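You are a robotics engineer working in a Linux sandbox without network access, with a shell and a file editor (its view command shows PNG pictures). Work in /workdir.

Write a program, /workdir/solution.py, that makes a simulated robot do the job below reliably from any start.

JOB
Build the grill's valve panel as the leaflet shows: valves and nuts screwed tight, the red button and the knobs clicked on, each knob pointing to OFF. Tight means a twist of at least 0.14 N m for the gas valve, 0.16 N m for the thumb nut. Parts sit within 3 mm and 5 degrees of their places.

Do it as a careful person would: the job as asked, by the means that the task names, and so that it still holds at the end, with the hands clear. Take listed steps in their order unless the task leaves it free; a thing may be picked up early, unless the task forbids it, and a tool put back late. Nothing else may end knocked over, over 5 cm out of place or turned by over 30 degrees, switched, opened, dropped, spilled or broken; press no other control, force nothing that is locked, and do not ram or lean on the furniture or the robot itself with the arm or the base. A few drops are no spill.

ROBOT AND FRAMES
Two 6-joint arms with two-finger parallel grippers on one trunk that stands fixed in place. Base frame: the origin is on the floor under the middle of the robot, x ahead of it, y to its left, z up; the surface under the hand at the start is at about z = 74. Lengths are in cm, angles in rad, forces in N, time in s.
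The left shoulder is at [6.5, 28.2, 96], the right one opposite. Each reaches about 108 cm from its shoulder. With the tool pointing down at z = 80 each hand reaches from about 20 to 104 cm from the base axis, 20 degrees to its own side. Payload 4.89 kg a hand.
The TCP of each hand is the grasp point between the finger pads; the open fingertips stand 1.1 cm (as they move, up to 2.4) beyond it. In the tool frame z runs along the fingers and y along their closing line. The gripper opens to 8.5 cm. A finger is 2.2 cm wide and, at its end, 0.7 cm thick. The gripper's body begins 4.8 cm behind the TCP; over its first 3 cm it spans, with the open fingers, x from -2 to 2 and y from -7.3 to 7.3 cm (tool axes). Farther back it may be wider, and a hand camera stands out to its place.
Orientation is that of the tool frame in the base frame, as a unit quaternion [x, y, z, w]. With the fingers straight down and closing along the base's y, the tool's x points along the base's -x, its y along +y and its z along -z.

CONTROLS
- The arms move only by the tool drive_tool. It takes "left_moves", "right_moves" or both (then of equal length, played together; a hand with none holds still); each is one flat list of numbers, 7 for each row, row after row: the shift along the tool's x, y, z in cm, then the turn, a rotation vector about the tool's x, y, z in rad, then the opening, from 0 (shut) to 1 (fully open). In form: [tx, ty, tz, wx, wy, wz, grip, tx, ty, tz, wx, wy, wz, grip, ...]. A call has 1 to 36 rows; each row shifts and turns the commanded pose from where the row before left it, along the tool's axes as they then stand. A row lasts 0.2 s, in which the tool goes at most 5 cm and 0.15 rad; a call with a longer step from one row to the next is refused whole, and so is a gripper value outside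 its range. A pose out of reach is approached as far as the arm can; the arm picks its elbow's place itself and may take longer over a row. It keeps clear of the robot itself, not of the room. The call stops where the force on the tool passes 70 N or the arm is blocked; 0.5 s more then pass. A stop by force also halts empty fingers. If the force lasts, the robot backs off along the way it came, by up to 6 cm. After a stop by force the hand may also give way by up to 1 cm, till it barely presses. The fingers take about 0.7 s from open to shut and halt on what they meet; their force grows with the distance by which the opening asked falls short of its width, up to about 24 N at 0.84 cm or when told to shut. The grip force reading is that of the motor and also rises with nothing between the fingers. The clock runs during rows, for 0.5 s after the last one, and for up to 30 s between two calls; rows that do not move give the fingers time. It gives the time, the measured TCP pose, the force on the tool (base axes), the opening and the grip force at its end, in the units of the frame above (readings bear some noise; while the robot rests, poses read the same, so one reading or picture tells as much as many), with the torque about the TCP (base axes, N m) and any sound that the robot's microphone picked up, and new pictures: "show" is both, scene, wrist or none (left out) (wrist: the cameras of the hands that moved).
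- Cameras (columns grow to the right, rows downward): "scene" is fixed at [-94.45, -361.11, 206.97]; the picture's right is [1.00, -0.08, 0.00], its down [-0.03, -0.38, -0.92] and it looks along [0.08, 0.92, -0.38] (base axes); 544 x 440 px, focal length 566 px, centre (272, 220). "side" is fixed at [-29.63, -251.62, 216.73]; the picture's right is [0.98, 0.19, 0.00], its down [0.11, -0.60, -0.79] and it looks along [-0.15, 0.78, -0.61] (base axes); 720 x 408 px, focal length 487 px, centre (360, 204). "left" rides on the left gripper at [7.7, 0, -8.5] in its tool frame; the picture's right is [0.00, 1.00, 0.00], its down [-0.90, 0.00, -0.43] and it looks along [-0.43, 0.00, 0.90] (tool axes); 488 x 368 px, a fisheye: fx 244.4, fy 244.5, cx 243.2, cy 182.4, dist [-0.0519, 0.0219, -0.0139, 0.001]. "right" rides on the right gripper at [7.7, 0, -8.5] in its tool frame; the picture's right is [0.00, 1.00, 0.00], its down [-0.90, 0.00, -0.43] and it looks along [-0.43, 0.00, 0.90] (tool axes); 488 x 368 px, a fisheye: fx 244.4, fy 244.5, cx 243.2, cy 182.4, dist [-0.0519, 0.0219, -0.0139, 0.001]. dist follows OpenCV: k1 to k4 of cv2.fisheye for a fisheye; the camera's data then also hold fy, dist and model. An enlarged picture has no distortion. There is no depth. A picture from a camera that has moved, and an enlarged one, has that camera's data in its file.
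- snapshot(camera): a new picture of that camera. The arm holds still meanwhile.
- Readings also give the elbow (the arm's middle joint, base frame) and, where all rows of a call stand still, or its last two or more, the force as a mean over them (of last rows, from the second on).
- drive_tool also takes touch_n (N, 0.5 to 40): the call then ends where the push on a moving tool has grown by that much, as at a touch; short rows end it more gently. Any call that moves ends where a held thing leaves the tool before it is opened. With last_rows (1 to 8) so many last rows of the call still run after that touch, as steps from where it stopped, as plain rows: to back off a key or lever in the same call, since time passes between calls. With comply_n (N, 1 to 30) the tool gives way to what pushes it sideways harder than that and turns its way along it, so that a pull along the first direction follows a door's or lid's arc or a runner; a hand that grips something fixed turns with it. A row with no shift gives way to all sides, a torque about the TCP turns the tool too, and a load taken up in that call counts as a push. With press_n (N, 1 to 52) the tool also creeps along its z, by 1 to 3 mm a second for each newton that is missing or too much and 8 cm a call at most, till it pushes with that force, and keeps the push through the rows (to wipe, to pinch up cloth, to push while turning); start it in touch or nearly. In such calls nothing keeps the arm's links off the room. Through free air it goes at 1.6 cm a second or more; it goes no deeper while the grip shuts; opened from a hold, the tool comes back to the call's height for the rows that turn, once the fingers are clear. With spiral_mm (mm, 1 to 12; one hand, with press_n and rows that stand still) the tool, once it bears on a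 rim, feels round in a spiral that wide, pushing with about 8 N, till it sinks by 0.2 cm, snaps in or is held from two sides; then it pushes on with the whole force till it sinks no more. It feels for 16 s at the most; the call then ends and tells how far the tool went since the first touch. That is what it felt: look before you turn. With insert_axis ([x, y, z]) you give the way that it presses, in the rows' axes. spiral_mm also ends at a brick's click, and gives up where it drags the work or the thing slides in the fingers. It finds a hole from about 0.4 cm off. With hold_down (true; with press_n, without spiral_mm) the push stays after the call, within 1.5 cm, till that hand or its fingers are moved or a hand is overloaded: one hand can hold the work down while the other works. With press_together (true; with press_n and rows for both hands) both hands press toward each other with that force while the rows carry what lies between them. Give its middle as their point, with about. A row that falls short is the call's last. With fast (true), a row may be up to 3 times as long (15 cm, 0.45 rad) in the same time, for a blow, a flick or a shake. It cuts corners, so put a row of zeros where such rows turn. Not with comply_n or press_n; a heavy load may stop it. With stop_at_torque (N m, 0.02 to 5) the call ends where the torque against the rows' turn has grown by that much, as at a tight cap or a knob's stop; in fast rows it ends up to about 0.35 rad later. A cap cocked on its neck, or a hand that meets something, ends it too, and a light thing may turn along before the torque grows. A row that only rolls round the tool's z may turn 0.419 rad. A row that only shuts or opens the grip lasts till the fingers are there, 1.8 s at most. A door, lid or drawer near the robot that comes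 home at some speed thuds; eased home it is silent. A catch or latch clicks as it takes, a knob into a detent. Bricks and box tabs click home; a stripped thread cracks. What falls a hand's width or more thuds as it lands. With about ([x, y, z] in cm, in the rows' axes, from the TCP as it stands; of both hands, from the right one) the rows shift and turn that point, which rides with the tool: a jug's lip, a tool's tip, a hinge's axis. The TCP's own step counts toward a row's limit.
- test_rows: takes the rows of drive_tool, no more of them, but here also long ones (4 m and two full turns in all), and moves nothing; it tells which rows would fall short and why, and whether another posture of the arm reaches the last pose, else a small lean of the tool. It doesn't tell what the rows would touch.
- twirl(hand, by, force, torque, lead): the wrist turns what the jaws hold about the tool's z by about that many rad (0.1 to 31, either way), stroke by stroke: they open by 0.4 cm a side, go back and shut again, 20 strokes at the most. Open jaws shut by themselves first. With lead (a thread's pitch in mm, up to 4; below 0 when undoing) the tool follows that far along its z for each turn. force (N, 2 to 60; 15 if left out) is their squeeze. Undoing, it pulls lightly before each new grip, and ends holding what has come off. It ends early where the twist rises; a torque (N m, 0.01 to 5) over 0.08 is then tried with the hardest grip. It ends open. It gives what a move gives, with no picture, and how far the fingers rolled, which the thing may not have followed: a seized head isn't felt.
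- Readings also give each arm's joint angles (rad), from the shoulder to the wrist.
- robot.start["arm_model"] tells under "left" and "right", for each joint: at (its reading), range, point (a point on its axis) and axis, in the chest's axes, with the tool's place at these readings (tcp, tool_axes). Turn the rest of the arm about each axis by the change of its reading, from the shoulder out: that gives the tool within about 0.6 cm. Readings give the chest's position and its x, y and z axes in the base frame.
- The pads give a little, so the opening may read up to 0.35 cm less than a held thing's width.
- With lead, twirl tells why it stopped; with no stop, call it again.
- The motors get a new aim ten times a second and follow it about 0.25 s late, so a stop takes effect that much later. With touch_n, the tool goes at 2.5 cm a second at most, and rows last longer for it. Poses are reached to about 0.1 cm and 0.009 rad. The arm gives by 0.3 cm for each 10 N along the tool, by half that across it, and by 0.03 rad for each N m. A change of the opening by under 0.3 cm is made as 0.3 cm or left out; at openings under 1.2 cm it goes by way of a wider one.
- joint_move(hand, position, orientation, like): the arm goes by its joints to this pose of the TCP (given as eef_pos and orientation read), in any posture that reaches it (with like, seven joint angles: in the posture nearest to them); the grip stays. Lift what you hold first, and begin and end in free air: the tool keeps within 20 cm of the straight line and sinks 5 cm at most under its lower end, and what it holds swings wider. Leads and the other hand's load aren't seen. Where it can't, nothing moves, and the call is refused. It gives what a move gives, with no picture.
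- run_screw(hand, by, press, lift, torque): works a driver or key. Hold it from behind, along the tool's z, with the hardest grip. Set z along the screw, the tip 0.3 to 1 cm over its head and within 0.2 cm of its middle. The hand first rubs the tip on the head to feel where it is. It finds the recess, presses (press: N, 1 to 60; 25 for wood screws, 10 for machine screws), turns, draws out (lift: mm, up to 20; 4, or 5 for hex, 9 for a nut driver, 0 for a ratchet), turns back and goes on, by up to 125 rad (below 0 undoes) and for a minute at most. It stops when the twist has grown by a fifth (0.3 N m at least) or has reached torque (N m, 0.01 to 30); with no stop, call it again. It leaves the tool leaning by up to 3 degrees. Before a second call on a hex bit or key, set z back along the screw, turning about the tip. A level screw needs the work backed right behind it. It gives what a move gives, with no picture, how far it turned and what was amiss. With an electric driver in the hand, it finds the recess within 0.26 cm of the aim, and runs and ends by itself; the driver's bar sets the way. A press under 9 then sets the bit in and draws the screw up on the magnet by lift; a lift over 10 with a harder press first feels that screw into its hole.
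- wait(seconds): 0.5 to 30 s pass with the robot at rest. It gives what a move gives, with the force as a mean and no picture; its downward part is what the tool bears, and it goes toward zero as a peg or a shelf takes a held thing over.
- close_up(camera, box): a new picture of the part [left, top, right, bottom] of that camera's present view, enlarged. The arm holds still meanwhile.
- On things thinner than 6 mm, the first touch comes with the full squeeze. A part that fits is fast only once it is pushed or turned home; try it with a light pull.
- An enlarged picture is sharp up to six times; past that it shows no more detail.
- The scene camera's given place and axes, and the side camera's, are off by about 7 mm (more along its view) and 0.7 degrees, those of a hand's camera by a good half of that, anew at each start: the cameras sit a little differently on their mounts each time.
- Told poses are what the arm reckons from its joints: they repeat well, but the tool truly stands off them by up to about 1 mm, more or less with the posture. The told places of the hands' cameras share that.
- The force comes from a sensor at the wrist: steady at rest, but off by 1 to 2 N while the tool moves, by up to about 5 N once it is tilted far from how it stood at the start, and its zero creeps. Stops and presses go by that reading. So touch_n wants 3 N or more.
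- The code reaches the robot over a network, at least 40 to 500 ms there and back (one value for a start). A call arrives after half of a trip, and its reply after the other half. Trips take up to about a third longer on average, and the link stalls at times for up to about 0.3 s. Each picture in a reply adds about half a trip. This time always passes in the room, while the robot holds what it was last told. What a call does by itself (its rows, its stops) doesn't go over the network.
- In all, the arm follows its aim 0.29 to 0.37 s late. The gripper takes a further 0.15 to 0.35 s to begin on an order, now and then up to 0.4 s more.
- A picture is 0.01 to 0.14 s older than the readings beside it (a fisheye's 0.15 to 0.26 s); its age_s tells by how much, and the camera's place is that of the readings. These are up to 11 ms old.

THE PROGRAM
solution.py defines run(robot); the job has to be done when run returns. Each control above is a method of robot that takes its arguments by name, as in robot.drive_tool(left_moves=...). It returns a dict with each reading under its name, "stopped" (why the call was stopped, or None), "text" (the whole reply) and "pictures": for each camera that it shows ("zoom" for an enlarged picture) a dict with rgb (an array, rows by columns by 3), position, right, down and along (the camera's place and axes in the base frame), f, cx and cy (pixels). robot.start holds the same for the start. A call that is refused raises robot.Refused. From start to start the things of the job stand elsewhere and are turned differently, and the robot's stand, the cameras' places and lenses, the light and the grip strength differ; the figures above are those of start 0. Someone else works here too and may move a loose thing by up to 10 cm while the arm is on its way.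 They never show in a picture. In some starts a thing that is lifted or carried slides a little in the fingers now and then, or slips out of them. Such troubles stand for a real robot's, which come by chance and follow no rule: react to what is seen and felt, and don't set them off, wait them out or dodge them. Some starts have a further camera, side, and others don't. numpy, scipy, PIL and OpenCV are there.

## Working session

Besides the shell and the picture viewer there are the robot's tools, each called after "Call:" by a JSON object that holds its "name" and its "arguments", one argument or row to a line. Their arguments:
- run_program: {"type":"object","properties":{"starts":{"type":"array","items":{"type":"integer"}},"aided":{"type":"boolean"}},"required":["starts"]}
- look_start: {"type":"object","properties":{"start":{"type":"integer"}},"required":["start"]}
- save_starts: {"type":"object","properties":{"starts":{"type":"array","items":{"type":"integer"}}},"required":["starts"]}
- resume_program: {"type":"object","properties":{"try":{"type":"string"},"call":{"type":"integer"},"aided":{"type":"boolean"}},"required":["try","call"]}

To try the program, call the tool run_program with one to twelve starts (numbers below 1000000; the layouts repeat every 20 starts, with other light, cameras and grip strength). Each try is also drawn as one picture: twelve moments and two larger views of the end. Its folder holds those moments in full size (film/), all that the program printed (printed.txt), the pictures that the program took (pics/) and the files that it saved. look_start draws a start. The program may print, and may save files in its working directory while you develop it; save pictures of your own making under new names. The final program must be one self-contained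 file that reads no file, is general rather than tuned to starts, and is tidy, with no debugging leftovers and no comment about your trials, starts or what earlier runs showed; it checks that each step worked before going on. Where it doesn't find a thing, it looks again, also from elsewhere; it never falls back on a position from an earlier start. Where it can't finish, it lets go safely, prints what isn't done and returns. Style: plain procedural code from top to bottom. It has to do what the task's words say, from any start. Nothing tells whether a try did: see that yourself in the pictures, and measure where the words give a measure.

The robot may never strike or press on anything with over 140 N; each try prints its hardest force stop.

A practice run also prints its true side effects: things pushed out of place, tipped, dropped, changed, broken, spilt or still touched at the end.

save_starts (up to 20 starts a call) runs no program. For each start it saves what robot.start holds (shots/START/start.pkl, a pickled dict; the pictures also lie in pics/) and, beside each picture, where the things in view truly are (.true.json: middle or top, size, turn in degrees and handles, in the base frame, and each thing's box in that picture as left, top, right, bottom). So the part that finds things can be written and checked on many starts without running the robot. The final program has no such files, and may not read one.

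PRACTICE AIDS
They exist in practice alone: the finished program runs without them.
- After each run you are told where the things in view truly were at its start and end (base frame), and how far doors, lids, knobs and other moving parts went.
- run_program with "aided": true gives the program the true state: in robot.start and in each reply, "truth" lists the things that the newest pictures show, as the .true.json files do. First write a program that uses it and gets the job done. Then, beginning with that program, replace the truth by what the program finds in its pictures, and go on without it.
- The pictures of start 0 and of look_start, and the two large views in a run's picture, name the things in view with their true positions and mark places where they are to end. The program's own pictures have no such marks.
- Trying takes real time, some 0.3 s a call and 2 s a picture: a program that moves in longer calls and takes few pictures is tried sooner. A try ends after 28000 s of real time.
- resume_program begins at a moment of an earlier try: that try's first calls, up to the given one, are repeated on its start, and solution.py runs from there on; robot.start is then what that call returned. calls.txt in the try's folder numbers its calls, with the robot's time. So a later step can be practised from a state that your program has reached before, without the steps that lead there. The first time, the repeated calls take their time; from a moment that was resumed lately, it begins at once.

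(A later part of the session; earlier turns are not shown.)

Call:
{"name": "run_program", "arguments": {
  "starts": [0,4,7,12,13,14],
  "aided": true
}}

```text
start 0: the program ran to its end; ended at 845 s after 290 calls; force stops 0; side effects: vp seal1 is still touched; picture: runs/021_start0/film.png
truly, at the start (base frame, cm): gas manifold middle [52.8, -5.6, 78.7], turned 99.0 degrees; sealing washer middle [48.2, 15.2, 76.2], turned -82.0 degrees; sealing washer middle [54.0, 16.0, 76.2], turned -82.0 degrees; sealing washer middle [59.7, 16.7, 76.2], turned -82.0 degrees; fascia plate middle [39.2, -5.2, 74.8], turned -87.0 degrees; gas valve middle [49.5, 25.0, 75.3], turned 99.0 degrees; gas valve middle [45.6, 32.5, 75.3], turned 3.0 degrees; gas valve middle [37.4, 20.7, 75.3], turned 151.0 degrees; thumb nut middle [62.5, -25.5, 74.7], turned 86.0 degrees; thumb nut middle [31.8, -6.3, 74.7], turned -76.0 degrees; control knob middle [57.3, -28.1, 75.2], turned -22.0 degrees; control knob middle [49.8, -27.2, 75.2], turned -180.0 degrees; control knob middle [39.4, -27.0, 75.2], turned 1.0 degrees; spark button middle [70.3, -37.0, 74.9], turned -9.0 degrees; leaflet middle [79.2, -5.2, 87.3], turned -85.0 degrees; peg board middle [54.0, 16.0, 75.3], turned -82.0 degrees
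truly, at the end (base frame, cm): gas manifold middle [52.8, -5.6, 78.7], turned 99.0 degrees; sealing washer middle [48.2, 15.2, 76.2], turned -82.0 degrees; sealing washer middle [62.9, -8.6, 84.2], turned 82.0 degrees; sealing washer middle [59.8, -5.1, 74.2], turned -44.0 degrees; fascia plate middle [39.2, -5.2, 74.8], turned -87.0 degrees; gas valve middle [49.5, 25.0, 75.3], turned 99.0 degrees; gas valve middle [45.6, 32.5, 75.3], turned 3.0 degrees; gas valve middle [37.4, 20.7, 75.3], turned 151.0 degrees; thumb nut middle [62.5, -25.5, 74.7], turned 86.0 degrees; thumb nut middle [31.8, -6.3, 74.7], turned -76.0 degrees; control knob middle [57.3, -28.1, 75.2], turned -22.0 degrees; control knob middle [49.8, -27.2, 75.2], turned -180.0 degrees; control knob middle [39.4, -27.0, 75.2], turned 1.0 degrees; spark button middle [70.3, -37.0, 74.9], turned -9.0 degrees; leaflet middle [79.2, -5.2, 87.3], turned -85.0 degrees; peg board middle [54.0, 16.0, 75.3], turned -82.0 degrees
Trying again: dropped the washer.
Trying again: dropped the washer.
Trying again: dropped the washer.
Trying again: the fingers did not get the washer.
Trying again: dropped the washer.
Trying again: there is no room to set the washer down.
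Trying again: there is no room to set the washer down.
Could not clear the right hand: there is no room to set the washer down.
Not done: washer, washer, washer, valve, valve, valve, plate, nut, nut, knob, knob, knob, button

start 4: the program ran to its end; ended at 2140 s after 674 calls; force stops 0; side effects: none; picture: runs/021_start4/film.png
truly, at the start (base frame, cm): gas manifold middle [52.3, -4.1, 78.7], turned -79.0 degrees; sealing washer middle [40.7, 16.5, 76.2], turned -90.0 degrees; sealing washer middle [46.5, 16.5, 76.2], turned -90.0 degrees; sealing washer middle [52.3, 16.5, 76.2], turned -90.0 degrees; fascia plate middle [32.9, 3.0, 74.8], turned -92.0 degrees; gas valve middle [56.7, 24.3, 75.3], turned 63.0 degrees; gas valve middle [46.0, 23.4, 75.3], turned 74.0 degrees; gas valve middle [61.0, 33.9, 75.3], turned -50.0 degrees; thumb nut middle [37.6, -30.7, 74.7], turned 116.0 degrees; thumb nut middle [41.2, -14.7, 74.7], turned 31.0 degrees; control knob middle [32.1, -18.5, 75.2], turned 39.0 degrees; control knob middle [50.9, -27.1, 75.2], turned -109.0 degrees; control knob middle [67.4, -32.5, 75.2], turned -113.0 degrees; spark button middle [32.8, -36.9, 74.9], turned -144.0 degrees; leaflet middle [74.0, 3.1, 87.3], turned -83.0 degrees; peg board middle [46.5, 16.5, 75.3], turned -90.0 degrees
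truly, at the end (base frame, cm): gas manifold middle [51.8, -4.2, 78.7], turned -88.0 degrees; sealing washer middle [51.7, -1.8, 78.8], turned -88.0 degrees; sealing washer middle [51.5, 4.6, 78.8], turned -147.0 degrees; sealing washer middle [51.9, -8.1, 78.8], turned -118.0 degrees; fascia plate middle [51.8, -4.3, 81.2], turned -88.0 degrees; gas valve middle [51.7, -1.8, 81.4], turned -86.0 degrees; gas valve middle [51.9, -8.2, 81.4], turned -54.0 degrees; gas valve middle [51.5, 4.6, 81.4], turned 5.0 degrees; thumb nut middle [51.4, 9.4, 82.8], turned 66.0 degrees; thumb nut middle [52.2, -17.8, 82.8], turned -5.0 degrees; control knob middle [51.7, -1.8, 83.6], turned -84.0 degrees; control knob middle [51.9, -8.2, 83.6], turned -88.0 degrees; control knob middle [51.5, 4.6, 83.6], turned -89.0 degrees; spark button middle [52.1, -13.6, 83.3], turned 157.0 degrees; wire trivet middle [55.0, 54.3, 75.5], turned -90.0 degrees; blueberry dish middle [36.0, 54.8, 76.6], turned -90.0 degrees
Trying again: dropped the valve.
Trying again: the valve is not where it should be.
Trying again: dropped the valve.
Trying again: dropped the valve.
Trying again: dropped the valve.
Trying again: dropped the plate.
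Trying again: the nut is not where it should be.
Trying again: dropped the knob.
Trying again: the knob does not sit in its place.
The panel is built.

start 7: the program ran to its end; ended at 2291 s after 720 calls; force stops 0; side effects: none; picture: runs/021_start7/film.png
truly, at the start (base frame, cm): gas manifold middle [48.0, -1.2, 78.7], turned -86.0 degrees; sealing washer middle [40.9, 19.3, 76.2], turned -88.0 degrees; sealing washer middle [46.7, 19.5, 76.2], turned -88.0 degrees; sealing washer middle [52.5, 19.7, 76.2], turned -88.0 degrees; fascia plate middle [25.2, 7.3, 74.8], turned -94.0 degrees; gas valve middle [52.8, 40.2, 75.3], turned 53.0 degrees; gas valve middle [43.1, 33.9, 75.3], turned 138.0 degrees; gas valve middle [49.4, 48.7, 75.3], turned -92.0 degrees; thumb nut middle [27.3, -24.5, 74.7], turned -46.0 degrees; thumb nut middle [59.0, -27.8, 74.7], turned -140.0 degrees; control knob middle [35.1, -4.8, 75.2], turned 35.0 degrees; control knob middle [35.3, -12.8, 75.2], turned -133.0 degrees; control knob middle [51.6, -23.7, 75.2], turned 67.0 degrees; spark button middle [44.4, -21.0, 74.9], turned -56.0 degrees; peg board middle [46.7, 19.5, 75.3], turned -88.0 degrees; leaflet middle [70.1, -2.1, 87.3], turned -81.0 degrees
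truly, at the end (base frame, cm): gas manifold middle [47.8, -1.2, 78.7], turned -90.0 degrees; sealing washer middle [47.8, 1.2, 78.8], turned -179.0 degrees; sealing washer middle [47.8, -5.1, 78.8], turned -73.0 degrees; sealing washer middle [47.8, 7.7, 78.8], turned -111.0 degrees; fascia plate middle [47.9, -1.3, 81.2], turned -90.0 degrees; gas valve middle [47.8, -5.2, 81.4], turned 5.0 degrees; gas valve middle [47.8, 7.6, 81.4], turned 122.0 degrees; gas valve middle [47.8, 1.2, 81.4], turned 32.0 degrees; thumb nut middle [47.9, 12.4, 82.8], turned -74.0 degrees; thumb nut middle [47.8, -14.8, 82.8], turned -168.0 degrees; control knob middle [47.8, 7.6, 83.6], turned -90.0 degrees; control knob middle [47.8, 1.2, 83.6], turned -90.0 degrees; control knob middle [47.8, -5.2, 83.6], turned -91.0 degrees; spark button middle [47.8, -10.6, 83.3], turned -61.0 degrees; wire trivet middle [50.0, 64.3, 75.5], turned -90.0 degrees; blueberry dish middle [31.0, 64.8, 76.6], turned -90.0 degrees
Trying again: dropped the washer.
Trying again: dropped the washer.
Trying again: the fingers met something on their way to the washer.
Trying again: dropped the valve.
Trying again: dropped the valve.
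Trying again: dropped the valve.
Trying again: dropped the valve.
Trying again: dropped the knob.
Trying again: dropped the knob.
The panel is built.

start 12: the program ran to its end; ended at 2621 s after 742 calls; force stops 0; side effects: none; picture: runs/021_start12/film.png
truly, at the start (base frame, cm): gas manifold middle [63.0, 10.0, 78.7], turned -90.0 degrees; sealing washer middle [46.3, 28.7, 76.2], turned -90.0 degrees; sealing washer middle [52.1, 28.8, 76.2], turned -90.0 degrees; sealing washer middle [57.9, 28.8, 76.2], turned -90.0 degrees; fascia plate middle [46.3, 8.3, 74.8], turned -86.0 degrees; gas valve middle [57.8, 42.2, 75.3], turned -179.0 degrees; gas valve middle [67.4, 41.0, 75.3], turned 89.0 degrees; gas valve middle [49.3, 36.5, 75.3], turned -145.0 degrees; thumb nut middle [50.0, -10.5, 74.7], turned -89.0 degrees; thumb nut middle [60.8, -7.8, 74.7], turned 105.0 degrees; control knob middle [73.2, -12.8, 75.2], turned 68.0 degrees; control knob middle [72.7, 5.2, 75.2], turned -52.0 degrees; control knob middle [75.9, -20.6, 75.2], turned 145.0 degrees; spark button middle [53.3, 6.2, 74.9], turned 83.0 degrees; peg board middle [52.1, 28.8, 75.3], turned -90.0 degrees
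truly, at the end (base frame, cm): gas manifold middle [62.9, 10.1, 78.7], turned -91.0 degrees; fascia plate middle [63.0, 10.2, 81.2], turned -91.0 degrees; gas valve middle [62.9, 12.5, 81.4], turned -148.0 degrees; gas valve middle [63.0, 18.9, 81.4], turned 122.0 degrees; gas valve middle [62.9, 6.1, 81.4], turned 1.0 degrees; thumb nut middle [56.3, -3.3, 75.2], turned -167.0 degrees; thumb nut middle [63.1, 23.7, 82.8], turned -11.0 degrees; control knob middle [73.2, -12.8, 75.2], turned 68.0 degrees; control knob middle [72.7, 5.2, 75.2], turned -52.0 degrees; control knob middle [75.9, -20.6, 75.2], turned 145.0 degrees; spark button middle [53.3, 6.2, 74.9], turned 83.0 degrees; blueberry dish middle [51.0, 69.8, 76.6], turned -90.0 degrees; wire trivet middle [70.0, 69.3, 75.5], turned -90.0 degrees; peg board middle [52.2, 28.8, 75.3], turned -89.0 degrees
Trying again: dropped the valve.
Trying again: the valve slipped out of the fingers.
Trying again: the valve slipped out of the fingers.
Trying again: dropped the valve.
Trying again: dropped the valve.
Trying again: dropped the nut.
Trying again: the nut is out of reach.
Trying again: the fingers met something on their way to the nut.
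Trying again: the fingers met something on their way to the nut.
Trying again: the fingers met something on their way to the nut.
Trying again: the fingers met something on their way to the nut.
Trying again: the fingers met something on their way to the nut.
Trying again: the fingers met something on their way to the nut.
Not done: nut, knob, knob, knob, button

start 13: the program ran to its end; ended at 1377 s after 488 calls; force stops 0; side effects: none; picture: runs/021_start13/film.png
truly, at the start (base frame, cm): gas manifold middle [58.1, -1.8, 78.7], turned -90.0 degrees; sealing washer middle [54.0, 21.4, 76.2], turned -80.0 degrees; sealing washer middle [59.7, 22.4, 76.2], turned -80.0 degrees; sealing washer middle [65.4, 23.5, 76.2], turned -80.0 degrees; fascia plate middle [41.1, 3.1, 74.8], turned -94.0 degrees; gas valve middle [50.1, 35.6, 75.3], turned -59.0 degrees; gas valve middle [60.0, 31.1, 75.3], turned -109.0 degrees; gas valve middle [41.8, 33.2, 75.3], turned -91.0 degrees; thumb nut middle [39.7, -18.1, 74.7], turned -8.0 degrees; thumb nut middle [50.8, -29.8, 74.7], turned -1.0 degrees; control knob middle [68.7, -6.6, 75.2], turned 116.0 degrees; control knob middle [42.2, -28.8, 75.2], turned -163.0 degrees; control knob middle [46.1, -18.2, 75.2], turned 59.0 degrees; spark button middle [52.6, -25.0, 74.9], turned 28.0 degrees; peg board middle [59.7, 22.4, 75.3], turned -80.0 degrees; leaflet middle [84.6, 2.0, 87.3], turned -88.0 degrees
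truly, at the end (base frame, cm): gas manifold middle [57.9, -1.7, 78.7], turned -90.0 degrees; sealing washer middle [57.9, 0.7, 78.8], turned -78.0 degrees; sealing washer middle [57.9, 7.1, 78.8], turned -18.0 degrees; sealing washer middle [57.8, -5.7, 78.8], turned -159.0 degrees; fascia plate middle [41.1, 3.1, 74.8], turned -94.0 degrees; gas valve middle [57.9, 0.7, 81.4], turned -90.0 degrees; gas valve middle [57.9, 7.1, 81.4], turned -59.0 degrees; gas valve middle [66.1, -5.2, 75.3], turned 171.0 degrees; thumb nut middle [39.7, -18.1, 74.7], turned -8.0 degrees; thumb nut middle [50.8, -29.8, 74.7], turned -1.0 degrees; control knob middle [70.2, -7.3, 75.2], turned 120.0 degrees; control knob middle [42.2, -28.8, 75.2], turned -163.0 degrees; control knob middle [46.1, -18.2, 75.2], turned 59.0 degrees; spark button middle [52.6, -25.0, 74.9], turned 28.0 degrees; blueberry dish middle [46.0, 59.8, 76.6], turned -90.0 degrees; wire trivet middle [65.0, 59.3, 75.5], turned -90.0 degrees
Trying again: dropped the valve.
Trying again: the valve slipped out of the fingers.
Trying again: dropped the valve.
Trying again: dropped the valve.
Trying again: dropped the valve.
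Trying again: the fingers met something on their way to the valve.
Trying again: the fingers met something on their way to the valve.
Trying again: the fingers met something on their way to the valve.
Trying again: the fingers met something on their way to the valve.
Trying again: the fingers met something on their way to the valve.
Not done: valve, plate, nut, nut, knob, knob, knob, button

start 14: the program ran to its end; ended at 2463 s after 831 calls; force stops 0; side effects: none; picture: runs/021_start14/film.png
truly, at the start (base frame, cm): gas manifold middle [57.7, -10.8, 78.7], turned -84.0 degrees; sealing washer middle [42.7, 11.0, 76.2], turned -90.0 degrees; sealing washer middle [48.5, 11.1, 76.2], turned -90.0 degrees; sealing washer middle [54.3, 11.1, 76.2], turned -90.0 degrees; fascia plate middle [41.0, -8.7, 74.8], turned -95.0 degrees; gas valve middle [61.2, 18.5, 75.3], turned -104.0 degrees; gas valve middle [59.6, 32.8, 75.3], turned -90.0 degrees; gas valve middle [41.1, 21.0, 75.3], turned 46.0 degrees; thumb nut middle [49.4, -36.6, 74.7], turned -146.0 degrees; thumb nut middle [65.9, -33.5, 74.7], turned 76.0 degrees; control knob middle [45.0, -41.5, 75.2], turned -179.0 degrees; control knob middle [59.4, -39.2, 75.2], turned 55.0 degrees; control knob middle [37.2, -28.6, 75.2], turned 24.0 degrees; spark button middle [53.1, -41.7, 74.9], turned -68.0 degrees; peg board middle [48.5, 11.1, 75.3], turned -90.0 degrees; leaflet middle [80.6, -6.0, 87.3], turned -92.0 degrees
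truly, at the end (base frame, cm): gas manifold middle [57.6, -10.7, 78.7], turned -88.0 degrees; fascia plate middle [57.6, -10.8, 81.2], turned -88.0 degrees; gas valve middle [57.2, -1.9, 81.4], turned -53.0 degrees; gas valve middle [57.8, -14.7, 81.4], turned -174.0 degrees; gas valve middle [57.5, -8.3, 81.4], turned 35.0 degrees; thumb nut middle [57.1, 2.9, 82.8], turned 177.0 degrees; thumb nut middle [43.3, -31.2, 74.7], turned 76.0 degrees; control knob middle [45.0, -41.5, 75.2], turned -179.0 degrees; control knob middle [59.4, -39.2, 75.2], turned 55.0 degrees; control knob middle [37.2, -28.6, 75.2], turned 24.0 degrees; spark button middle [53.1, -41.7, 74.9], turned -68.0 degrees; wire trivet middle [60.0, 49.3, 75.5], turned -90.0 degrees; blueberry dish middle [41.0, 49.8, 76.6], turned -90.0 degrees; dough round middle [43.0, 72.9, 75.8], turned 25.0 degrees; dough round middle [35.6, 72.9, 75.8], turned -44.0 degrees; dough round middle [43.0, 80.5, 75.8], turned 2.0 degrees
Trying again: dropped the washer.
Trying again: dropped the washer.
Trying again: the right hand stopped short: out of reach.
Trying again: the right hand stopped short: out of reach.
Trying again: the valve slipped out of the fingers.
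Trying again: the valve slipped out of the fingers.
Trying again: dropped the nut.
Trying again: dropped the nut.
Trying again: dropped the nut.
Trying again: dropped the nut.
Trying again: dropped the nut.
Trying again: the manifold is not where it should be.
Trying again: the manifold is not where it should be.
Not done: nut, knob, knob, knob, button
```

```bash
cd /workdir; for s in 0 12 13 14; do echo "=== $s"; grep -E "^>> (examine|dropped|hold washer)|Trying|== mount" runs/021_start$s/log.txt | cut -c1-190 | sed 's/array//g' | tail -42; done
```

```text
=== 0
== mount washer -8.8 00:26:30
>> dropped washer row 10 of 17 [ 54.92 -15.44  81.82] y-81.1 t0.0
Trying again: dropped the washer.
>> examine washer [54.  15.9 76.1] -> (([53.9, 16. , 76.1]), 0) truth [([54.0, 16.0, 76.2], 0)]
>> examine washer [48.3 15.3 76.1] -> (([48.1, 15.3, 76.1]), 0) truth [([48.2, 15.2, 76.2], 0)]
>> examine washer [62.7  1.5 74. ] -> (([62.5,  1.4, 74.1]), 0) truth [([62.5, 1.4, 74.2], 0)]
== mount washer -8.8 00:27:47
>> dropped washer row 4 of 16 [54.48 -2.5  83.15] y-30.1 t0.0
Trying again: dropped the washer.
>> examine washer [48. 15. 76.] -> (([48.1, 15.3, 76.1]), 0) truth [([48.2, 15.2, 76.2], 0)]
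>> examine washer [62.7  1.5 74. ] -> (([62.5,  1.4, 74.1]), 0) truth [([62.5, 1.4, 74.2], 0)]
>> examine washer [ 63. -12.  74.] -> (([ 62.7, -12.1,  75.1]), 91) truth [([62.6, -12.0, 75.1], 90)]
== mount washer -8.8 00:29:06
>> dropped washer row 3 of 13 [ 56.99 -11.19  83.  ] y-37.7 t0.0
Trying again: dropped the washer.
>> examine washer [48.3 15.3 76. ] -> (([48.1, 15.3, 76.1]), 0) truth [([48.2, 15.2, 76.2], 0)]
>> examine washer [59.7 -4.8 74. ] -> (([59.8, -4.7, 74.2]), 0) truth [([59.7, -4.6, 74.2], 0)]
>> examine washer [ 63.  -11.7  74. ] -> (([ 62.7, -12.1,  75.1]), 90) truth [([62.6, -12.0, 75.1], 90)]
== mount washer -8.8 00:30:16
Trying again: the fingers did not get the washer.
>> examine washer [48.  15.3 75.9] -> (([48.1, 15.3, 76.1]), 0) truth [([48.2, 15.2, 76.2], 0)]
>> examine washer [60.  -5.1 74. ] -> (([59.9, -5.2, 74.2]), 0) truth [([59.8, -5.1, 74.2], 0)]
>> examine washer [ 63.3 -12.   74. ] -> (([ 62.7, -12.1,  75.1]), 91) truth [([62.6, -12.0, 75.1], 90)]
== mount washer -8.8 00:31:15
>> dropped washer row 6 of 26 [ 62.66 -12.13  78.15] y-79.6 t91.5
Trying again: dropped the washer.
>> examine washer [48.  15.3 76. ] -> (([48.2, 15.3, 76.1]), 0) truth [([48.2, 15.2, 76.2], 0)]
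>> examine washer [60.  -5.1 74. ] -> (([59.9, -5.2, 74.2]), 0) truth [([59.8, -5.1, 74.2], 0)]
>> examine washer [63.3 -8.4 74. ] -> (([63. , -8.5, 75.2]), 91) truth [([62.9, -8.4, 75.1], 90)]
== mount washer -8.8 00:32:22
Trying again: there is no room to set the washer down.
>> hold washer right [ 0.27 -0.06 -2.09] y179.1 t58.5 slid [-0.11 -0.05  0.05]
Trying again: there is no room to set the washer down.
>> hold washer right [ 0.23 -0.07 -2.03] y179.0 t58.7 slid [ 0.04 -0.   -0.07]
=== 12
Trying again: dropped the valve.
>> examine valve [55.8 24.  74. ] -> (([55.9, 23.8, 75.2]), 0) truth [([55.9, 23.8, 76.4], 0)]
== mount valve 4.0 00:37:04
== mount plate 0 00:38:11
== mount nut -13.6 00:38:33
>> dropped nut row 6 of 20 [56.8   6.41 84.5 ] y-0.1 t0.1
Trying again: dropped the nut.
>> examine nut [60.6 -7.8 74. ] -> (([60.8, -7.8, 74.8]), 0) truth [([60.8, -7.8, 74.7], 0)]
>> examine nut [ 22.2 -16.5  74. ] -> (([ 22. , -17. ,  75.2]), 90) truth []
== mount nut -13.6 00:39:27
== mount nut 13.6 00:41:36
Trying again: the nut is out of reach.
>> examine nut [ 21.3 -27.3  74. ] -> None truth []
>> examine nut [56.1 -3.3 74. ] -> (([56.3, -3.4, 75.1]), 90) truth [([56.3, -3.3, 75.2], 90)]
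== mount nut 13.6 00:42:39
Trying again: the fingers met something on their way to the nut.
>> examine nut [ 26.4 -14.4  74. ] -> None truth []
>> examine nut [78.  38.7 74. ] -> None truth []
>> examine nut [56.1 -3.3 74. ] -> (([56.3, -3.4, 75.2]), 90) truth [([56.3, -3.3, 75.2], 90)]
== mount nut 13.6 00:44:04
Trying again: the fingers met something on their way to the nut.
>> examine nut [78.  38.7 74. ] -> None truth []
>> examine nut [77.7 33.9 74. ] -> None truth []
>> examine nut [ 18.6 -31.2  74. ] -> None truth []
>> examine nut [ 76.5 -46.2  74. ] -> None truth []
>> examine nut [56.1 -3.3 74. ] -> (([56.3, -3.4, 75.2]), 90) truth [([56.3, -3.3, 75.2], 90)]
== mount nut 13.6 00:45:57
Trying again: the fingers met something on their way to the nut.
>> examine nut [ 24.6 -27.3  74. ] -> None truth []
>> examine nut [78.  38.7 74. ] -> None truth []
>> examine nut [56.1 -3.3 74. ] -> (([56.3, -3.4, 75.1]), 90) truth [([56.3, -3.3, 75.2], 90)]
== mount nut 13.6 00:47:22
Trying again: the fingers met something on their way to the nut.
>> examine nut [ 24.3 -16.5  74. ] -> None truth []
>> examine nut [ 23.7 -33.3  74. ] -> None truth []
>> examine nut [78.  38.7 74. ] -> None truth []
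>> examine nut [56.1 -3.3 74. ] -> (([56.3, -3.4, 75.1]), 90) truth [([56.3, -3.3, 75.2], 90)]
== mount nut 13.6 00:48:48
Trying again: the fingers met something on their way to the nut.
>> examine nut [56.1 -3.6 74. ] -> (([56.3, -3.4, 75.1]), 90) truth [([56.3, -3.3, 75.2], 90)]
== mount nut 13.6 00:49:38
Trying again: the fingers met something on their way to the nut.
=== 13
>> hold washer left [ 0.12  0.13 -2.41] y0.6 t0.2 slid [-0.15  0.15  0.25]
== mount washer 4.0 00:26:55
>> hold washer left [-0.02  0.15 -2.45] y-89.9 t0.1 slid [0.05 0.16 0.19]
== mount valve -8.8 00:27:13
>> dropped valve row 1 of 21 [41.27 30.97 78.37] y151.8 t78.8
Trying again: dropped the valve.
>> examine valve [59.7 30.3 74. ] -> (([59.7, 30.3, 75.1]), 90) truth [([60.0, 31.1, 75.3], 90)]
>> examine valve [43.2 32.1 74. ] -> (([43.4, 32.4, 75.1]), 90) truth [([43.4, 33.3, 75.3], 90)]
>> examine valve [50.7 35.1 74. ] -> (([50.6, 34.9, 75.1]), 90) truth [([50.1, 35.6, 75.3], 90)]
== mount valve -8.8 00:28:44
== mount valve -2.4 00:30:01
Trying again: the valve slipped out of the fingers.
>> examine valve [50.7 34.8 74. ] -> (([50.5, 34.9, 75.1]), 90) truth [([50.1, 35.6, 75.3], 90)]
>> examine valve [43.2 33.6 74. ] -> (([43.2, 33.7, 75.2]), 0) truth [([43.3, 33.6, 76.4], 0)]
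== mount valve -2.4 00:31:09
>> dropped valve row 0 of 19 [51.04 33.69 78.36] y160.9 t78.2
Trying again: dropped the valve.
>> examine valve [43.2 33.6 74. ] -> (([43.2, 33.7, 75.2]), 0) truth [([43.3, 33.6, 76.4], 0)]
>> examine valve [51.6 32.4 74. ] -> (([52. , 32.3, 75.2]), 0) truth [([52.0, 32.2, 76.4], 0)]
== mount valve -2.4 00:32:18
== mount valve 4.0 00:33:25
>> dropped valve row 9 of 21 [54.3   6.26 86.  ] y50.2 t0.1
Trying again: dropped the valve.
>> examine valve [52.8  9.6 74.5] -> (([52.9,  9.7, 76.2]), 0) truth [([52.9, 9.6, 77.4], 0)]
== mount valve 4.0 00:34:38
>> dropped valve row 8 of 12 [58.72 -5.19 81.57] y-1.0 t0.0
Trying again: dropped the valve.
>> examine valve [65.7 -6.3 74. ] -> (([65.9, -6.3, 75.1]), 90) truth [([66.1, -5.2, 75.3], 90)]
== mount valve 4.0 00:35:38
Trying again: the fingers met something on their way to the valve.
>> examine valve [65.7 -6.6 74. ] -> (([65.9, -6.3, 75.1]), 90) truth [([66.1, -5.2, 75.3], 90)]
== mount valve 4.0 00:36:22
Trying again: the fingers met something on their way to the valve.
>> examine valve [65.7 -6.6 74. ] -> (([65.9, -6.3, 75.1]), 90) truth [([66.1, -5.2, 75.3], 90)]
== mount valve 4.0 00:37:08
Trying again: the fingers met something on their way to the valve.
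>> examine valve [65.7 -6.3 74. ] -> (([65.9, -6.3, 75.1]), 90) truth [([66.1, -5.2, 75.3], 90)]
== mount valve 4.0 00:37:48
Trying again: the fingers met something on their way to the valve.
>> examine valve [65.7 -6.6 74. ] -> (([65.9, -6.3, 75.1]), 90) truth [([66.1, -5.2, 75.3], 90)]
== mount valve 4.0 00:38:29
Trying again: the fingers met something on their way to the valve.
=== 14
>> examine washer [55.2 19.2 74. ] -> (([55.3, 19.2, 74.1]), 0) truth [([55.3, 19.3, 74.2], 0)]
== mount washer -2.4 00:30:04
>> hold washer right [ 0.08  0.03 -2.54] y15.0 t0.4 slid [-0.11  0.04  0.04]
== mount washer 4.0 00:30:25
>> hold washer left [ 0.13 -0.03 -2.53] y-0.2 t0.1 slid [-0.1  -0.01  0.09]
== mount valve -8.8 00:30:45
== mount valve -2.4 00:31:58
== mount valve 4.0 00:33:13
Trying again: the valve slipped out of the fingers.
>> examine valve [62.1 24.  74. ] -> (([62.3, 24. , 75.2]), 90) truth [([63.1, 23.5, 75.3], 90)]
== mount valve 4.0 00:34:25
Trying again: the valve slipped out of the fingers.
>> examine valve [58.5 21.9 74. ] -> (([58.5, 21.8, 75.2]), 90) truth [([59.2, 21.2, 75.3], 90)]
== mount valve 4.0 00:35:36
== mount plate 0 00:36:49
== mount nut -13.6 00:37:14
== mount nut 13.6 00:38:42
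>> dropped nut row 3 of 11 [ 59.19 -24.25  86.  ] y1.8 t0.0
Trying again: dropped the nut.
>> examine nut [ 62.1 -28.5  74. ] -> (([ 62.1, -28.2,  74.8]), 0) truth [([62.1, -28.3, 74.7], 0)]
== mount nut 13.6 00:39:30
>> dropped nut row 1 of 11 [ 60.46 -26.25  84.5 ] y19.9 t0.1
Trying again: dropped the nut.
>> examine nut [ 60.9 -28.8  74. ] -> (([ 60.7, -28.8,  74.6]), 180) truth [([60.7, -28.8, 74.7], 180)]
== mount nut 13.6 00:40:17
>> dropped nut row 9 of 20 [ 49.93 -28.37  83.09] y-160.4 t107.2
Trying again: dropped the nut.
>> examine nut [72.3 14.1 74. ] -> None truth []
>> examine nut [ 51.3 -36.   74. ] -> (([ 51.4, -35.9,  75.1]), 90) truth [([51.3, -35.8, 75.2], 90)]
== mount nut 13.6 00:41:23
>> dropped nut row 2 of 12 [ 54.92 -28.81  86.  ] y120.6 t0.2
Trying again: dropped the nut.
>> examine nut [ 54.3 -29.4  74. ] -> (([ 54.2, -29.3,  74.6]), 180) truth [([54.2, -29.3, 74.7], 180)]
== mount nut 13.6 00:42:24
>> dropped nut row 1 of 20 [ 52.41 -29.05  78.73] y-169.8 t159.6
Trying again: dropped the nut.
>> examine nut [ 54.  -30.3  74. ] -> (([ 54. , -30.4,  74.6]), 180) truth [([54.0, -30.4, 74.7], 180)]
== mount nut 13.6 00:43:17
Trying again: the manifold is not where it should be.
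>> examine nut [ 40.8 -36.   74. ] -> (([ 40.8, -36.1,  74.7]), 0) truth [([40.8, -36.1, 74.7], 0)]
== mount nut 13.6 00:46:05
Trying again: the manifold is not where it should be.
```

```bash
cd /workdir; echo == 12; grep -n "mount nut -13.6" runs/021_start12/log.txt; awk '/== mount nut -13.6 00:39:27/,/== mount nut 13.6 00:44:04/' runs/021_start12/log.txt | grep -v "^   #.*  *$" | cut -c1-210 | grep -vE "^   (leaflet|board|knob|button)" | head -120
```

```text
== 12
557:== mount nut -13.6 00:38:33
645:== mount nut -13.6 00:39:27
== mount nut -13.6 00:39:27
   #466 t 1572.3 r [ 53.   -58.96 106.04] y0.0 t0.1 F [-0.1  1.5  0. ] T [-0.2  -0.01 -0.02] w 8.51
   #467 t 1578.7 l [60.76 -7.9  84.27] y86.7 t0.1 F [-0.4 -0.4  0.7] T [ 0.   -0.07  0.02] w 5.44
   fit nut p163 0.79 [60.71 -7.83 73.88] y-3.0 t0.0 moved [-0.1  -0.04 -0.04] [0.  0.  0.1]
   #469 t 1581.6 l [60.66 -7.88 84.27] y86.7 t0.1 F [-0.1 -0.6  0.4] T [ 0.03 -0.02  0.02] w 3.83
   #470 t 1582.9 l [60.68 -7.87 84.17] y87.2 t0.1 F [-0.6  0.   0.4] T [-0.04 -0.1   0.  ] w 3.83
   #471 t 1587.2 l [60.72 -7.93 76.61] y87.2 t0.1 F [-0.8  0.   0.3] T [-0.04 -0.12  0.01] w 3.83
   #472 t 1589.5 l [60.71 -7.92 76.59] y87.2 t0.1 F [-0.7 -0.3 -0.1] T [-0.02 -0.1   0.01] w 2.32
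   #473 t 1591.3 l [60.72 -7.91 79.6 ] y87.2 t0.1 F [-0.8 -0.4 -0.8] T [ 0.02 -0.14  0.  ] w 2.32
   #474 t 1596.1 l [64.17 23.8  87.37] y-0.7 t0.2 F [-0.4 -0.2 -0.5] T [-0.01 -0.06  0.02] w 2.32
   fit nut p164 0.81 [64.17 23.85 84.6 ] y-90.9 t0.6 moved [-0.09  0.06 -0.06] [-0.2 -0.3  0. ]
   fit nut p164 0.81 [64.16 23.86 84.61] y-90.9 t0.3 moved [-0.01  0.    0.01] [0. 0. 0.]
>> hold nut left [-0.01  0.06 -2.76] y-90.2 t0.1 slid [0.11 0.06 0.05]
   fit assembly p164 0.72 [62.8  10.11 73.98] y-91.1 t0.0 moved [-0.04 -0.08  0.13] [ 0.   0.  -0.3]
   fit screw p164 0.73 [63.07 23.68 73.98] y-91.1 t0.0 moved [ 0.01 -0.03  0.  ] [0. 0. 0.]
   #476 t 1598.7 l [63.15 23.61 85.96] y-0.7 t0.2 F [-0.6  0.  -0.3] T [-0.02 -0.09  0.  ] w 2.32
   #477 t 1599.9 l [63.06 23.62 85.96] y-0.7 t0.6 F [-0.1 -0.4  0.3] T [ 0.04 -0.02  0.02] w 2.32
   #479 t 1604.7 l [63.03 23.63 85.24] y-0.6 t0.6 F [-5.9  0.5  7.4] T [0.02 0.03 0.03] w 2.32
>> gap nut 0.47
   #480 t 1607.0 l [63.03 23.63 85.24] y-0.7 t0.6 F [-5.6  0.5  7.4] T [0.   0.07 0.02] w 2.32
   #481 t 1672.5 l [63.08 23.63 84.99] y-160.5 t0.9 F [-1.3 -0.7  0.2] T [ 0.05 -0.21  0.02] w 3.53 fingers rolled: 18.5 strokes: 7
   #482 t 1735.9 l [63.08 23.66 84.8 ] y-160.4 t0.7 F [-1.   0.2  0.2] T [-0.09 -0.16 -0.01] w 3.56 fingers rolled: 15.708 strokes: 6
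   #483 t 1771.0 l [63.04 23.72 84.7 ] y-27.7 t1.3 F [-0.9 -0.1 -0.3] T [-0.02 -0.14  0.  ] w 3.56 fingers rolled: 3.508 strokes: 4 stopped: the twist at the wrist rose to the torque asked for
   #484 t 1773.1 l [63.04 23.72 84.7 ] y-27.7 t1.3 F [-0.7 -0.4 -0.1] T [ 0.   -0.12 -0.01] w 4.64
   #485 t 1775.2 l [63.04 23.7  88.71] y-27.7 t1.3 F [-1.1  0.1 -0.5] T [-0.06 -0.16 -0.01] w 4.64
   fit nut p165 0.84 [62.99 23.77 81.91] y-118.3 t0.5 moved [-0.12  0.02 -0.03] [ 0.6  0.7 -0.4]
   fit assembly p167 0.17 [60.95 10.53 74.1 ] y-99.9 t0.0 moved [-0.02  0.26  0.12] [ 0.   0.  -1.1]
   fit assembly p167 0.21 [61.83 10.31 73.91] y-97.2 t0.0 moved [ 0.25  0.12 -0.07] [ 0.   0.  -0.9]
   fit assembly p167 0.32 [62.51 10.33 73.9 ] y-92.4 t0.0 moved [ 0.32  0.2  -0.08] [0.  0.  1.3]
   fit assembly p167 0.72 [62.89 10.23 73.9 ] y-90.4 t0.0 moved [ 0.09  0.12 -0.07] [0.  0.  0.6]
   fit assembly p167 0.72 [62.89 10.23 73.9 ] y-90.4 t0.0 moved [-0.52  0.12 -0.08] [ 0.   0.  -1.9]
>> manifold True [ 0.09  0.12 -0.07] 0.6
>> seat nut [ 0.05 -0.01 -0.03] y-27.8 t0.5
== state 08_488 call 488
== mount nut 13.6 00:41:36
Trying again: the nut is out of reach.
   #489 t 1783.7 l [ 63.08  23.7  105.99] y-27.7 t1.3 F [-1.4  0.3 -1. ] T [-0.1  -0.22  0.  ] w 4.64
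   #490 t 1785.2 r [ 52.99 -58.99 106.01] y0.0 t0.1 F [-0.3  1.3  0.3] T [-0.17 -0.02 -0.01] w 8.51
   #491 t 1788.9 l [ 61.12  31.52 105.97] y-74.3 t0.1 F [-0.8 -0.6  0. ] T [ 0.04 -0.12  0.01] w 8.51
   #493 t 1792.8 l [ 61.3    5.57 106.01] y-74.3 t0.1 F [-0.5  0.1  0.1] T [-0.06 -0.08 -0.01] w 8.51
   #495 t 1797.2 l [ 39.21   5.52 106.  ] y0.2 t0.1 F [-0.5  0.2 -0.1] T [-0.07 -0.1  -0.01] w 8.51
   #497 t 1800.8 l [ 39.12  31.5  106.  ] y0.2 t0.1 F [-0.8 -0.2 -0.4] T [-0.01 -0.13  0.  ] w 8.51
   #499 t 1805.0 l [ 52.94  58.93 106.01] y0.2 t0.1 F [-0.8 -0.8  0. ] T [ 0.04 -0.14  0.  ] w 8.51
   #500 t 1808.7 r [ 61.18 -31.58 106.01] y74.5 t0.1 F [-0.1  1.3  0.4] T [-0.17  0.   -0.01] w 8.51
   #502 t 1812.6 r [ 61.18  -5.55 106.01] y74.4 t0.1 F [0.3 0.9 0.2] T [-0.11  0.03  0.  ] w 8.51
   #504 t 1816.9 r [ 39.17  -5.58 106.02] y0.2 t0.3 F [ 0.6  1.5 -0.3] T [-0.19  0.11 -0.01] w 8.51
   #506 t 1820.6 r [ 39.18 -31.56 105.95] y0.2 t0.3 F [0.3 1.7 0.2] T [-0.23  0.07  0.  ] w 8.51
   manifold [62.77 10.19 73.83] y-90.3 t0.0 0.71 0.85
   nut [55.93 -3.3  73.9 ] y-0.7 t0.0 0.56 0.62
   #508 t 1843.3 r [-19.2  -85.12 106.16] y-100.5 t0.2 F [ 0.5  1.2 -0.2] T [-0.16  0.09 -0.01] w 8.51
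   #509 t 1850.2 l [ 21.3  -27.35  85.61] y-74.5 t0.3 F [-0.4 -0.1  0.2] T [-0.05 -0.07  0.  ] w 8.51
   #511 t 1854.9 l [ 21.31 -27.35  88.72] y-0.1 t0.2 F [-0.8  0.1 -0.1] T [-0.06 -0.12 -0.01] w 8.51
   fit nut p177 0.23 [ 21.29 -27.37  74.1 ] y1.5 t0.0 moved [-0.01 -0.07  0.1 ] [0.  0.  1.5]
   fit nut p177 0.25 [ 21.01 -27.15  74.25] y1.0 t17.0 moved [-0.    0.15  0.01] [ 7.3 -4.7 -1.3]
   fit nut p177 0.21 [ 21.27 -27.48  74.38] y59.6 t15.0 moved [0.11 0.07 0.14] [ 3.8 -3.7  0.1]
   fit nut p177 0.17 [ 21.54 -27.61  74.26] y119.0 t28.7 moved [ 0.1  -0.06  0.02] [-6.2 -6.3  0.1]
   fit nut p177 0.21 [ 21.52 -27.1   74.19] y179.7 t23.3 moved [-0.08  0.2  -0.05] [10.5 -0.5  3.6]
   fit nut p177 0.25 [ 21.64 -27.    74.15] y-117.5 t21.7 moved [ 0.19  0.04 -0.08] [-2.3 -5.6  0.3]
   fit nut p177 0.25 [ 20.93 -26.77  74.17] y-59.6 t27.7 moved [-0.23  0.28 -0.07] [7.  3.3 0.2]
   fit nut p177 0.27 [ 20.34 -27.23  75.26] y-3.0 t90.0 moved [-0.11  0.07  0.08] [ 0.  0. -3.]
   fit nut p177 0.24 [ 20.33 -27.56  75.26] y11.4 t90.0 moved [-0.18  0.06  0.09] [  0.    0.  -11.1]
   fit nut p177 0.20 [ 20.51 -28.07  75.11] y32.2 t90.0 moved [-0.19 -0.18 -0.06] [  0.   -0.  -12.8]
   fit nut p177 0.18 [ 20.86 -27.92  75.2 ] y63.0 t90.0 moved [-0.12  0.16  0.02] [ 0.   0.  -4.5]
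   fit nut p177 0.17 [ 21.38 -28.09  75.32] y87.0 t90.0 moved [0.08 0.06 0.15] [ 0.  0. -3.]
   fit nut p177 0.19 [ 21.67 -28.31  75.24] y111.0 t90.0 moved [ 0.04 -0.23  0.07] [ 0.   0.  -1.5]
   fit nut p177 0.20 [ 21.86 -27.72  75.2 ] y137.8 t90.0 moved [-0.04  0.18  0.02] [0.  0.  2.8]
   fit nut p177 0.24 [ 21.81 -27.5   75.25] y159.0 t90.0 moved [-0.27  0.12  0.08] [0.  0.  1.5]
   fit nut p177 0.24 [ 21.85 -27.3   75.03] y176.5 t90.0 moved [-0.3   0.   -0.14] [ 0.   0.  -3.5]
   fit nut p177 0.24 [ 21.81 -27.13  75.08] y-172.7 t90.0 moved [-0.27 -0.16 -0.09] [ -0.   -0.  -15.2]
   fit nut p177 0.19 [ 21.77 -27.17  75.02] y-135.3 t90.0 moved [-0.13 -0.47 -0.15] [-0.   0.  -0.3]
   fit nut p177 0.18 [ 21.68 -26.56  75.15] y-104.8 t90.0 moved [ 0.05 -0.04 -0.03] [-0.   0.   7.7]
   fit nut p177 0.26 [ 21.23 -26.77  75.66] y-84.1 t90.0 moved [-0.07 -0.31  0.49] [0.  0.  5.9]
   fit nut p177 0.23 [ 21.05 -26.84  75.31] y-74.4 t90.0 moved [ 0.07 -0.32  0.14] [-0.  -0.  -6.9]
   fit nut p177 0.22 [ 20.68 -26.84  75.29] y-48.1 t90.0 moved [-0.02 -0.14  0.12] [ 0.   0.  -3.1]
   fit nut p177 0.26 [ 20.46 -26.93  75.19] y-26.5 t90.0 moved [-0.06  0.05  0.02] [ 0.  0. -4.]
   fit nut p177 0.19 [ 21.17 -27.23  75.42] y178.0 t180.0 moved [-0.13  0.07  0.01] [ 0.  0. -2.]
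   fit nut p177 0.23 [ 21.25 -27.36  74.11] y0.3 t0.0 moved [ 0.07 -0.08  0.11] [0.  0.  0.3]
   fit nut p177 0.24 [ 21.04 -27.15  74.2 ] y-0.0 t17.1 moved [ 0.14  0.13 -0.03] [ 7.6 -4.9 -2.4]
   fit nut p177 0.22 [ 21.16 -27.53  74.3 ] y60.2 t18.4 moved [0.12 0.   0.07] [-0.4 -5.4  1.8]
   fit nut p177 0.22 [ 21.53 -27.56  74.35] y119.4 t26.3 moved [ 0.2  -0.03  0.12] [-2.9 -6.6  1.3]
   fit nut p177 0.22 [ 21.46 -27.13  74.24] y-179.5 t20.4 moved [-0.02  0.15  0.01] [7.6 1.3 3.2]
   fit nut p177 0.23 [ 21.43 -27.    74.33] y-119.7 t18.7 moved [0.1  0.02 0.1 ] [-0.9  1.   0.5]
   fit nut p177 0.24 [ 21.16 -26.96  74.26] y-59.0 t18.8 moved [0.12 0.07 0.03] [ 0.7 -4.9 -0.5]
   fit nut p177 0.28 [ 20.34 -27.23  75.27] y-2.6 t90.0 moved [-0.    0.05  0.09] [ 0.   0.  -2.6]
   fit nut p177 0.23 [ 20.33 -27.51  75.2 ] y16.3 t90.0 moved [-0.08  0.09  0.03] [ 0.   0.  -6.2]
   fit nut p177 0.21 [ 20.53 -27.89  75.12] y34.3 t90.0 moved [-0.05 -0.01 -0.05] [  0.    0.  -10.7]
   fit nut p177 0.16 [ 20.88 -28.16  75.22] y65.2 t90.0 moved [ 0.02 -0.1   0.05] [ 0.   0.  -2.3]
   fit nut p177 0.17 [ 21.39 -28.18  75.35] y88.5 t90.0 moved [ 0.2  -0.06  0.18] [ 0.   0.  -1.5]
   fit nut p177 0.18 [ 21.54 -28.12  75.17] y115.4 t90.0 moved [ 0.03 -0.06 -0.  ] [0.  0.  2.9]
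   fit nut p177 0.22 [ 21.84 -27.71  75.08] y140.8 t90.0 moved [ 0.06  0.17 -0.1 ] [0.  0.  5.8]
   fit nut p177 0.22 [ 21.85 -27.52  75.29] y158.4 t90.0 moved [-0.12  0.08  0.12] [0.  0.  0.9]
   fit nut p177 0.25 [ 21.92 -27.21  75.27] y178.6 t90.0 moved [-0.11  0.07  0.1 ] [ 0.   0.  -1.4]
   fit nut p177 0.22 [ 21.9  -27.05  75.09] y-165.6 t90.0 moved [-0.07 -0.09 -0.08] [-0.  -0.  -8.1]
   fit nut p177 0.19 [ 21.79 -26.84  75.16] y-140.3 t90.0 moved [ 0.01 -0.16 -0.01] [-0.   0.  -5.3]
   fit nut p177 0.16 [ 21.52 -26.5   75.16] y-108.7 t90.0 moved [ 0.01 -0.   -0.02] [-0.   0.   3.8]
   fit nut p177 0.20 [ 21.11 -26.35  75.35] y-81.3 t90.0 moved [-0.08  0.08  0.18] [0.  0.  8.7]
   fit nut p177 0.20 [ 20.87 -26.42  75.15] y-60.2 t90.0 moved [ 0.01  0.07 -0.02] [0.  0.  7.3]
   fit nut p177 0.23 [ 20.54 -26.65  75.2 ] y-35.9 t90.0 moved [-0.05  0.02  0.03] [-0.  -0.   9.1]
   fit nut p177 0.24 [ 20.44 -26.88  75.24] y-21.1 t90.0 moved [0.04 0.08 0.07] [-0.   0.   1.4]
   fit nut p177 0.17 [ 21.18 -27.37  75.43] y-178.3 t180.0 moved [-0.01 -0.09  0.02] [0.  0.  1.7]
>> examine nut [ 21.3 -27.3  74. ] -> None truth []
   #513 t 1867.9 l [ 52.93  59.03 106.  ] y-0.1 t0.2 F [-0.5 -0.4 -0.6] T [ 0.01 -0.08 -0.02] w 8.51
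   #514 t 1874.5 r [ 52.95 -58.92 105.96] y-0.0 t0.3 F [ 0.1  0.8 -0.2] T [-0.11  0.02 -0.01] w 8.51
   #515 t 1879.6 r [56.04 -3.22 85.63] y-74.5 t0.2 F [0.4 1.1 0.5] T [-0.15  0.07 -0.01] w 8.51
   #517 t 1885.3 r [55.94 -3.18 83.06] y0.2 t0.0 F [ 0.2  1.4 -0.2] T [-0.19  0.05  0.  ] w 8.51
   #519 t 1890.2 r [56.11 -3.28 85.56] y74.4 t0.1 F [0.  1.5 0.3] T [-0.21  0.03  0.  ] w 8.51
>> examine nut [56.1 -3.3 74. ] -> (array([56.3, -3.4, 75.1]), 90) truth [([56.3, -3.3, 75.2], 90)]
== state 08_520 call 520
== mount nut 13.6 00:42:39
   #521 t 1901.5 r [56.5  -4.99 85.88] y96.0 t32.7 F [-1.6  1.1 -0.6] T [-0.05 -0.15 -0.09] w 5.4
   fit nut p181 0.84 [56.15 -2.56 75.23] y-82.2 t90.0 moved [-0.08 -0.02  0.11] [-0.  -0.   1.8]
   #523 t 1904.3 r [56.54 -4.98 85.89] y97.9 t32.8 F [-1.6  1.1 -1.1] T [-0.04 -0.16 -0.09] w 3.8
Trying again: the fingers met something on their way to the nut.
   #525 t 1908.1 l [ 52.92  59.05 105.99] y-0.1 t0.2 F [-0.5 -0.3 -0.9] T [ 0.   -0.08 -0.01] w 8.51
   #526 t 1910.8 r [ 56.5   -4.89 106.02] y97.9 t32.8 F [-1.5  0.7 -1.2] T [ 0.03 -0.14 -0.12] w 3.8
   #527 t 1916.1 r [ 52.95 -58.92 106.28] y-0.1 t0.4 F [ 0.   1.2 -0.1] T [-0.15  0.04  0.  ] w 8.51
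   #528 t 1919.2 l [ 66.7   37.71 105.97] y-0.1 t0.2 F [-0.3  0.5 -0.2] T [-0.11 -0.06 -0.01] w 8.51
   #530 t 1922.9 l [ 66.79  11.77 106.04] y-0.0 t0.2 F [-0.4  1.  -0.4] T [-0.18 -0.06 -0.02] w 8.51
   #532 t 1926.6 l [ 44.8   11.74 106.03] y-0.0 t0.3 F [-0.4 -0.1 -0.7] T [-0.01 -0.07 -0.03] w 8.51
   #534 t 1930.3 l [ 44.78  37.71 106.03] y-0.0 t0.3 F [-0.7 -0.8 -0.7] T [ 0.06 -0.11 -0.03] w 8.51
```

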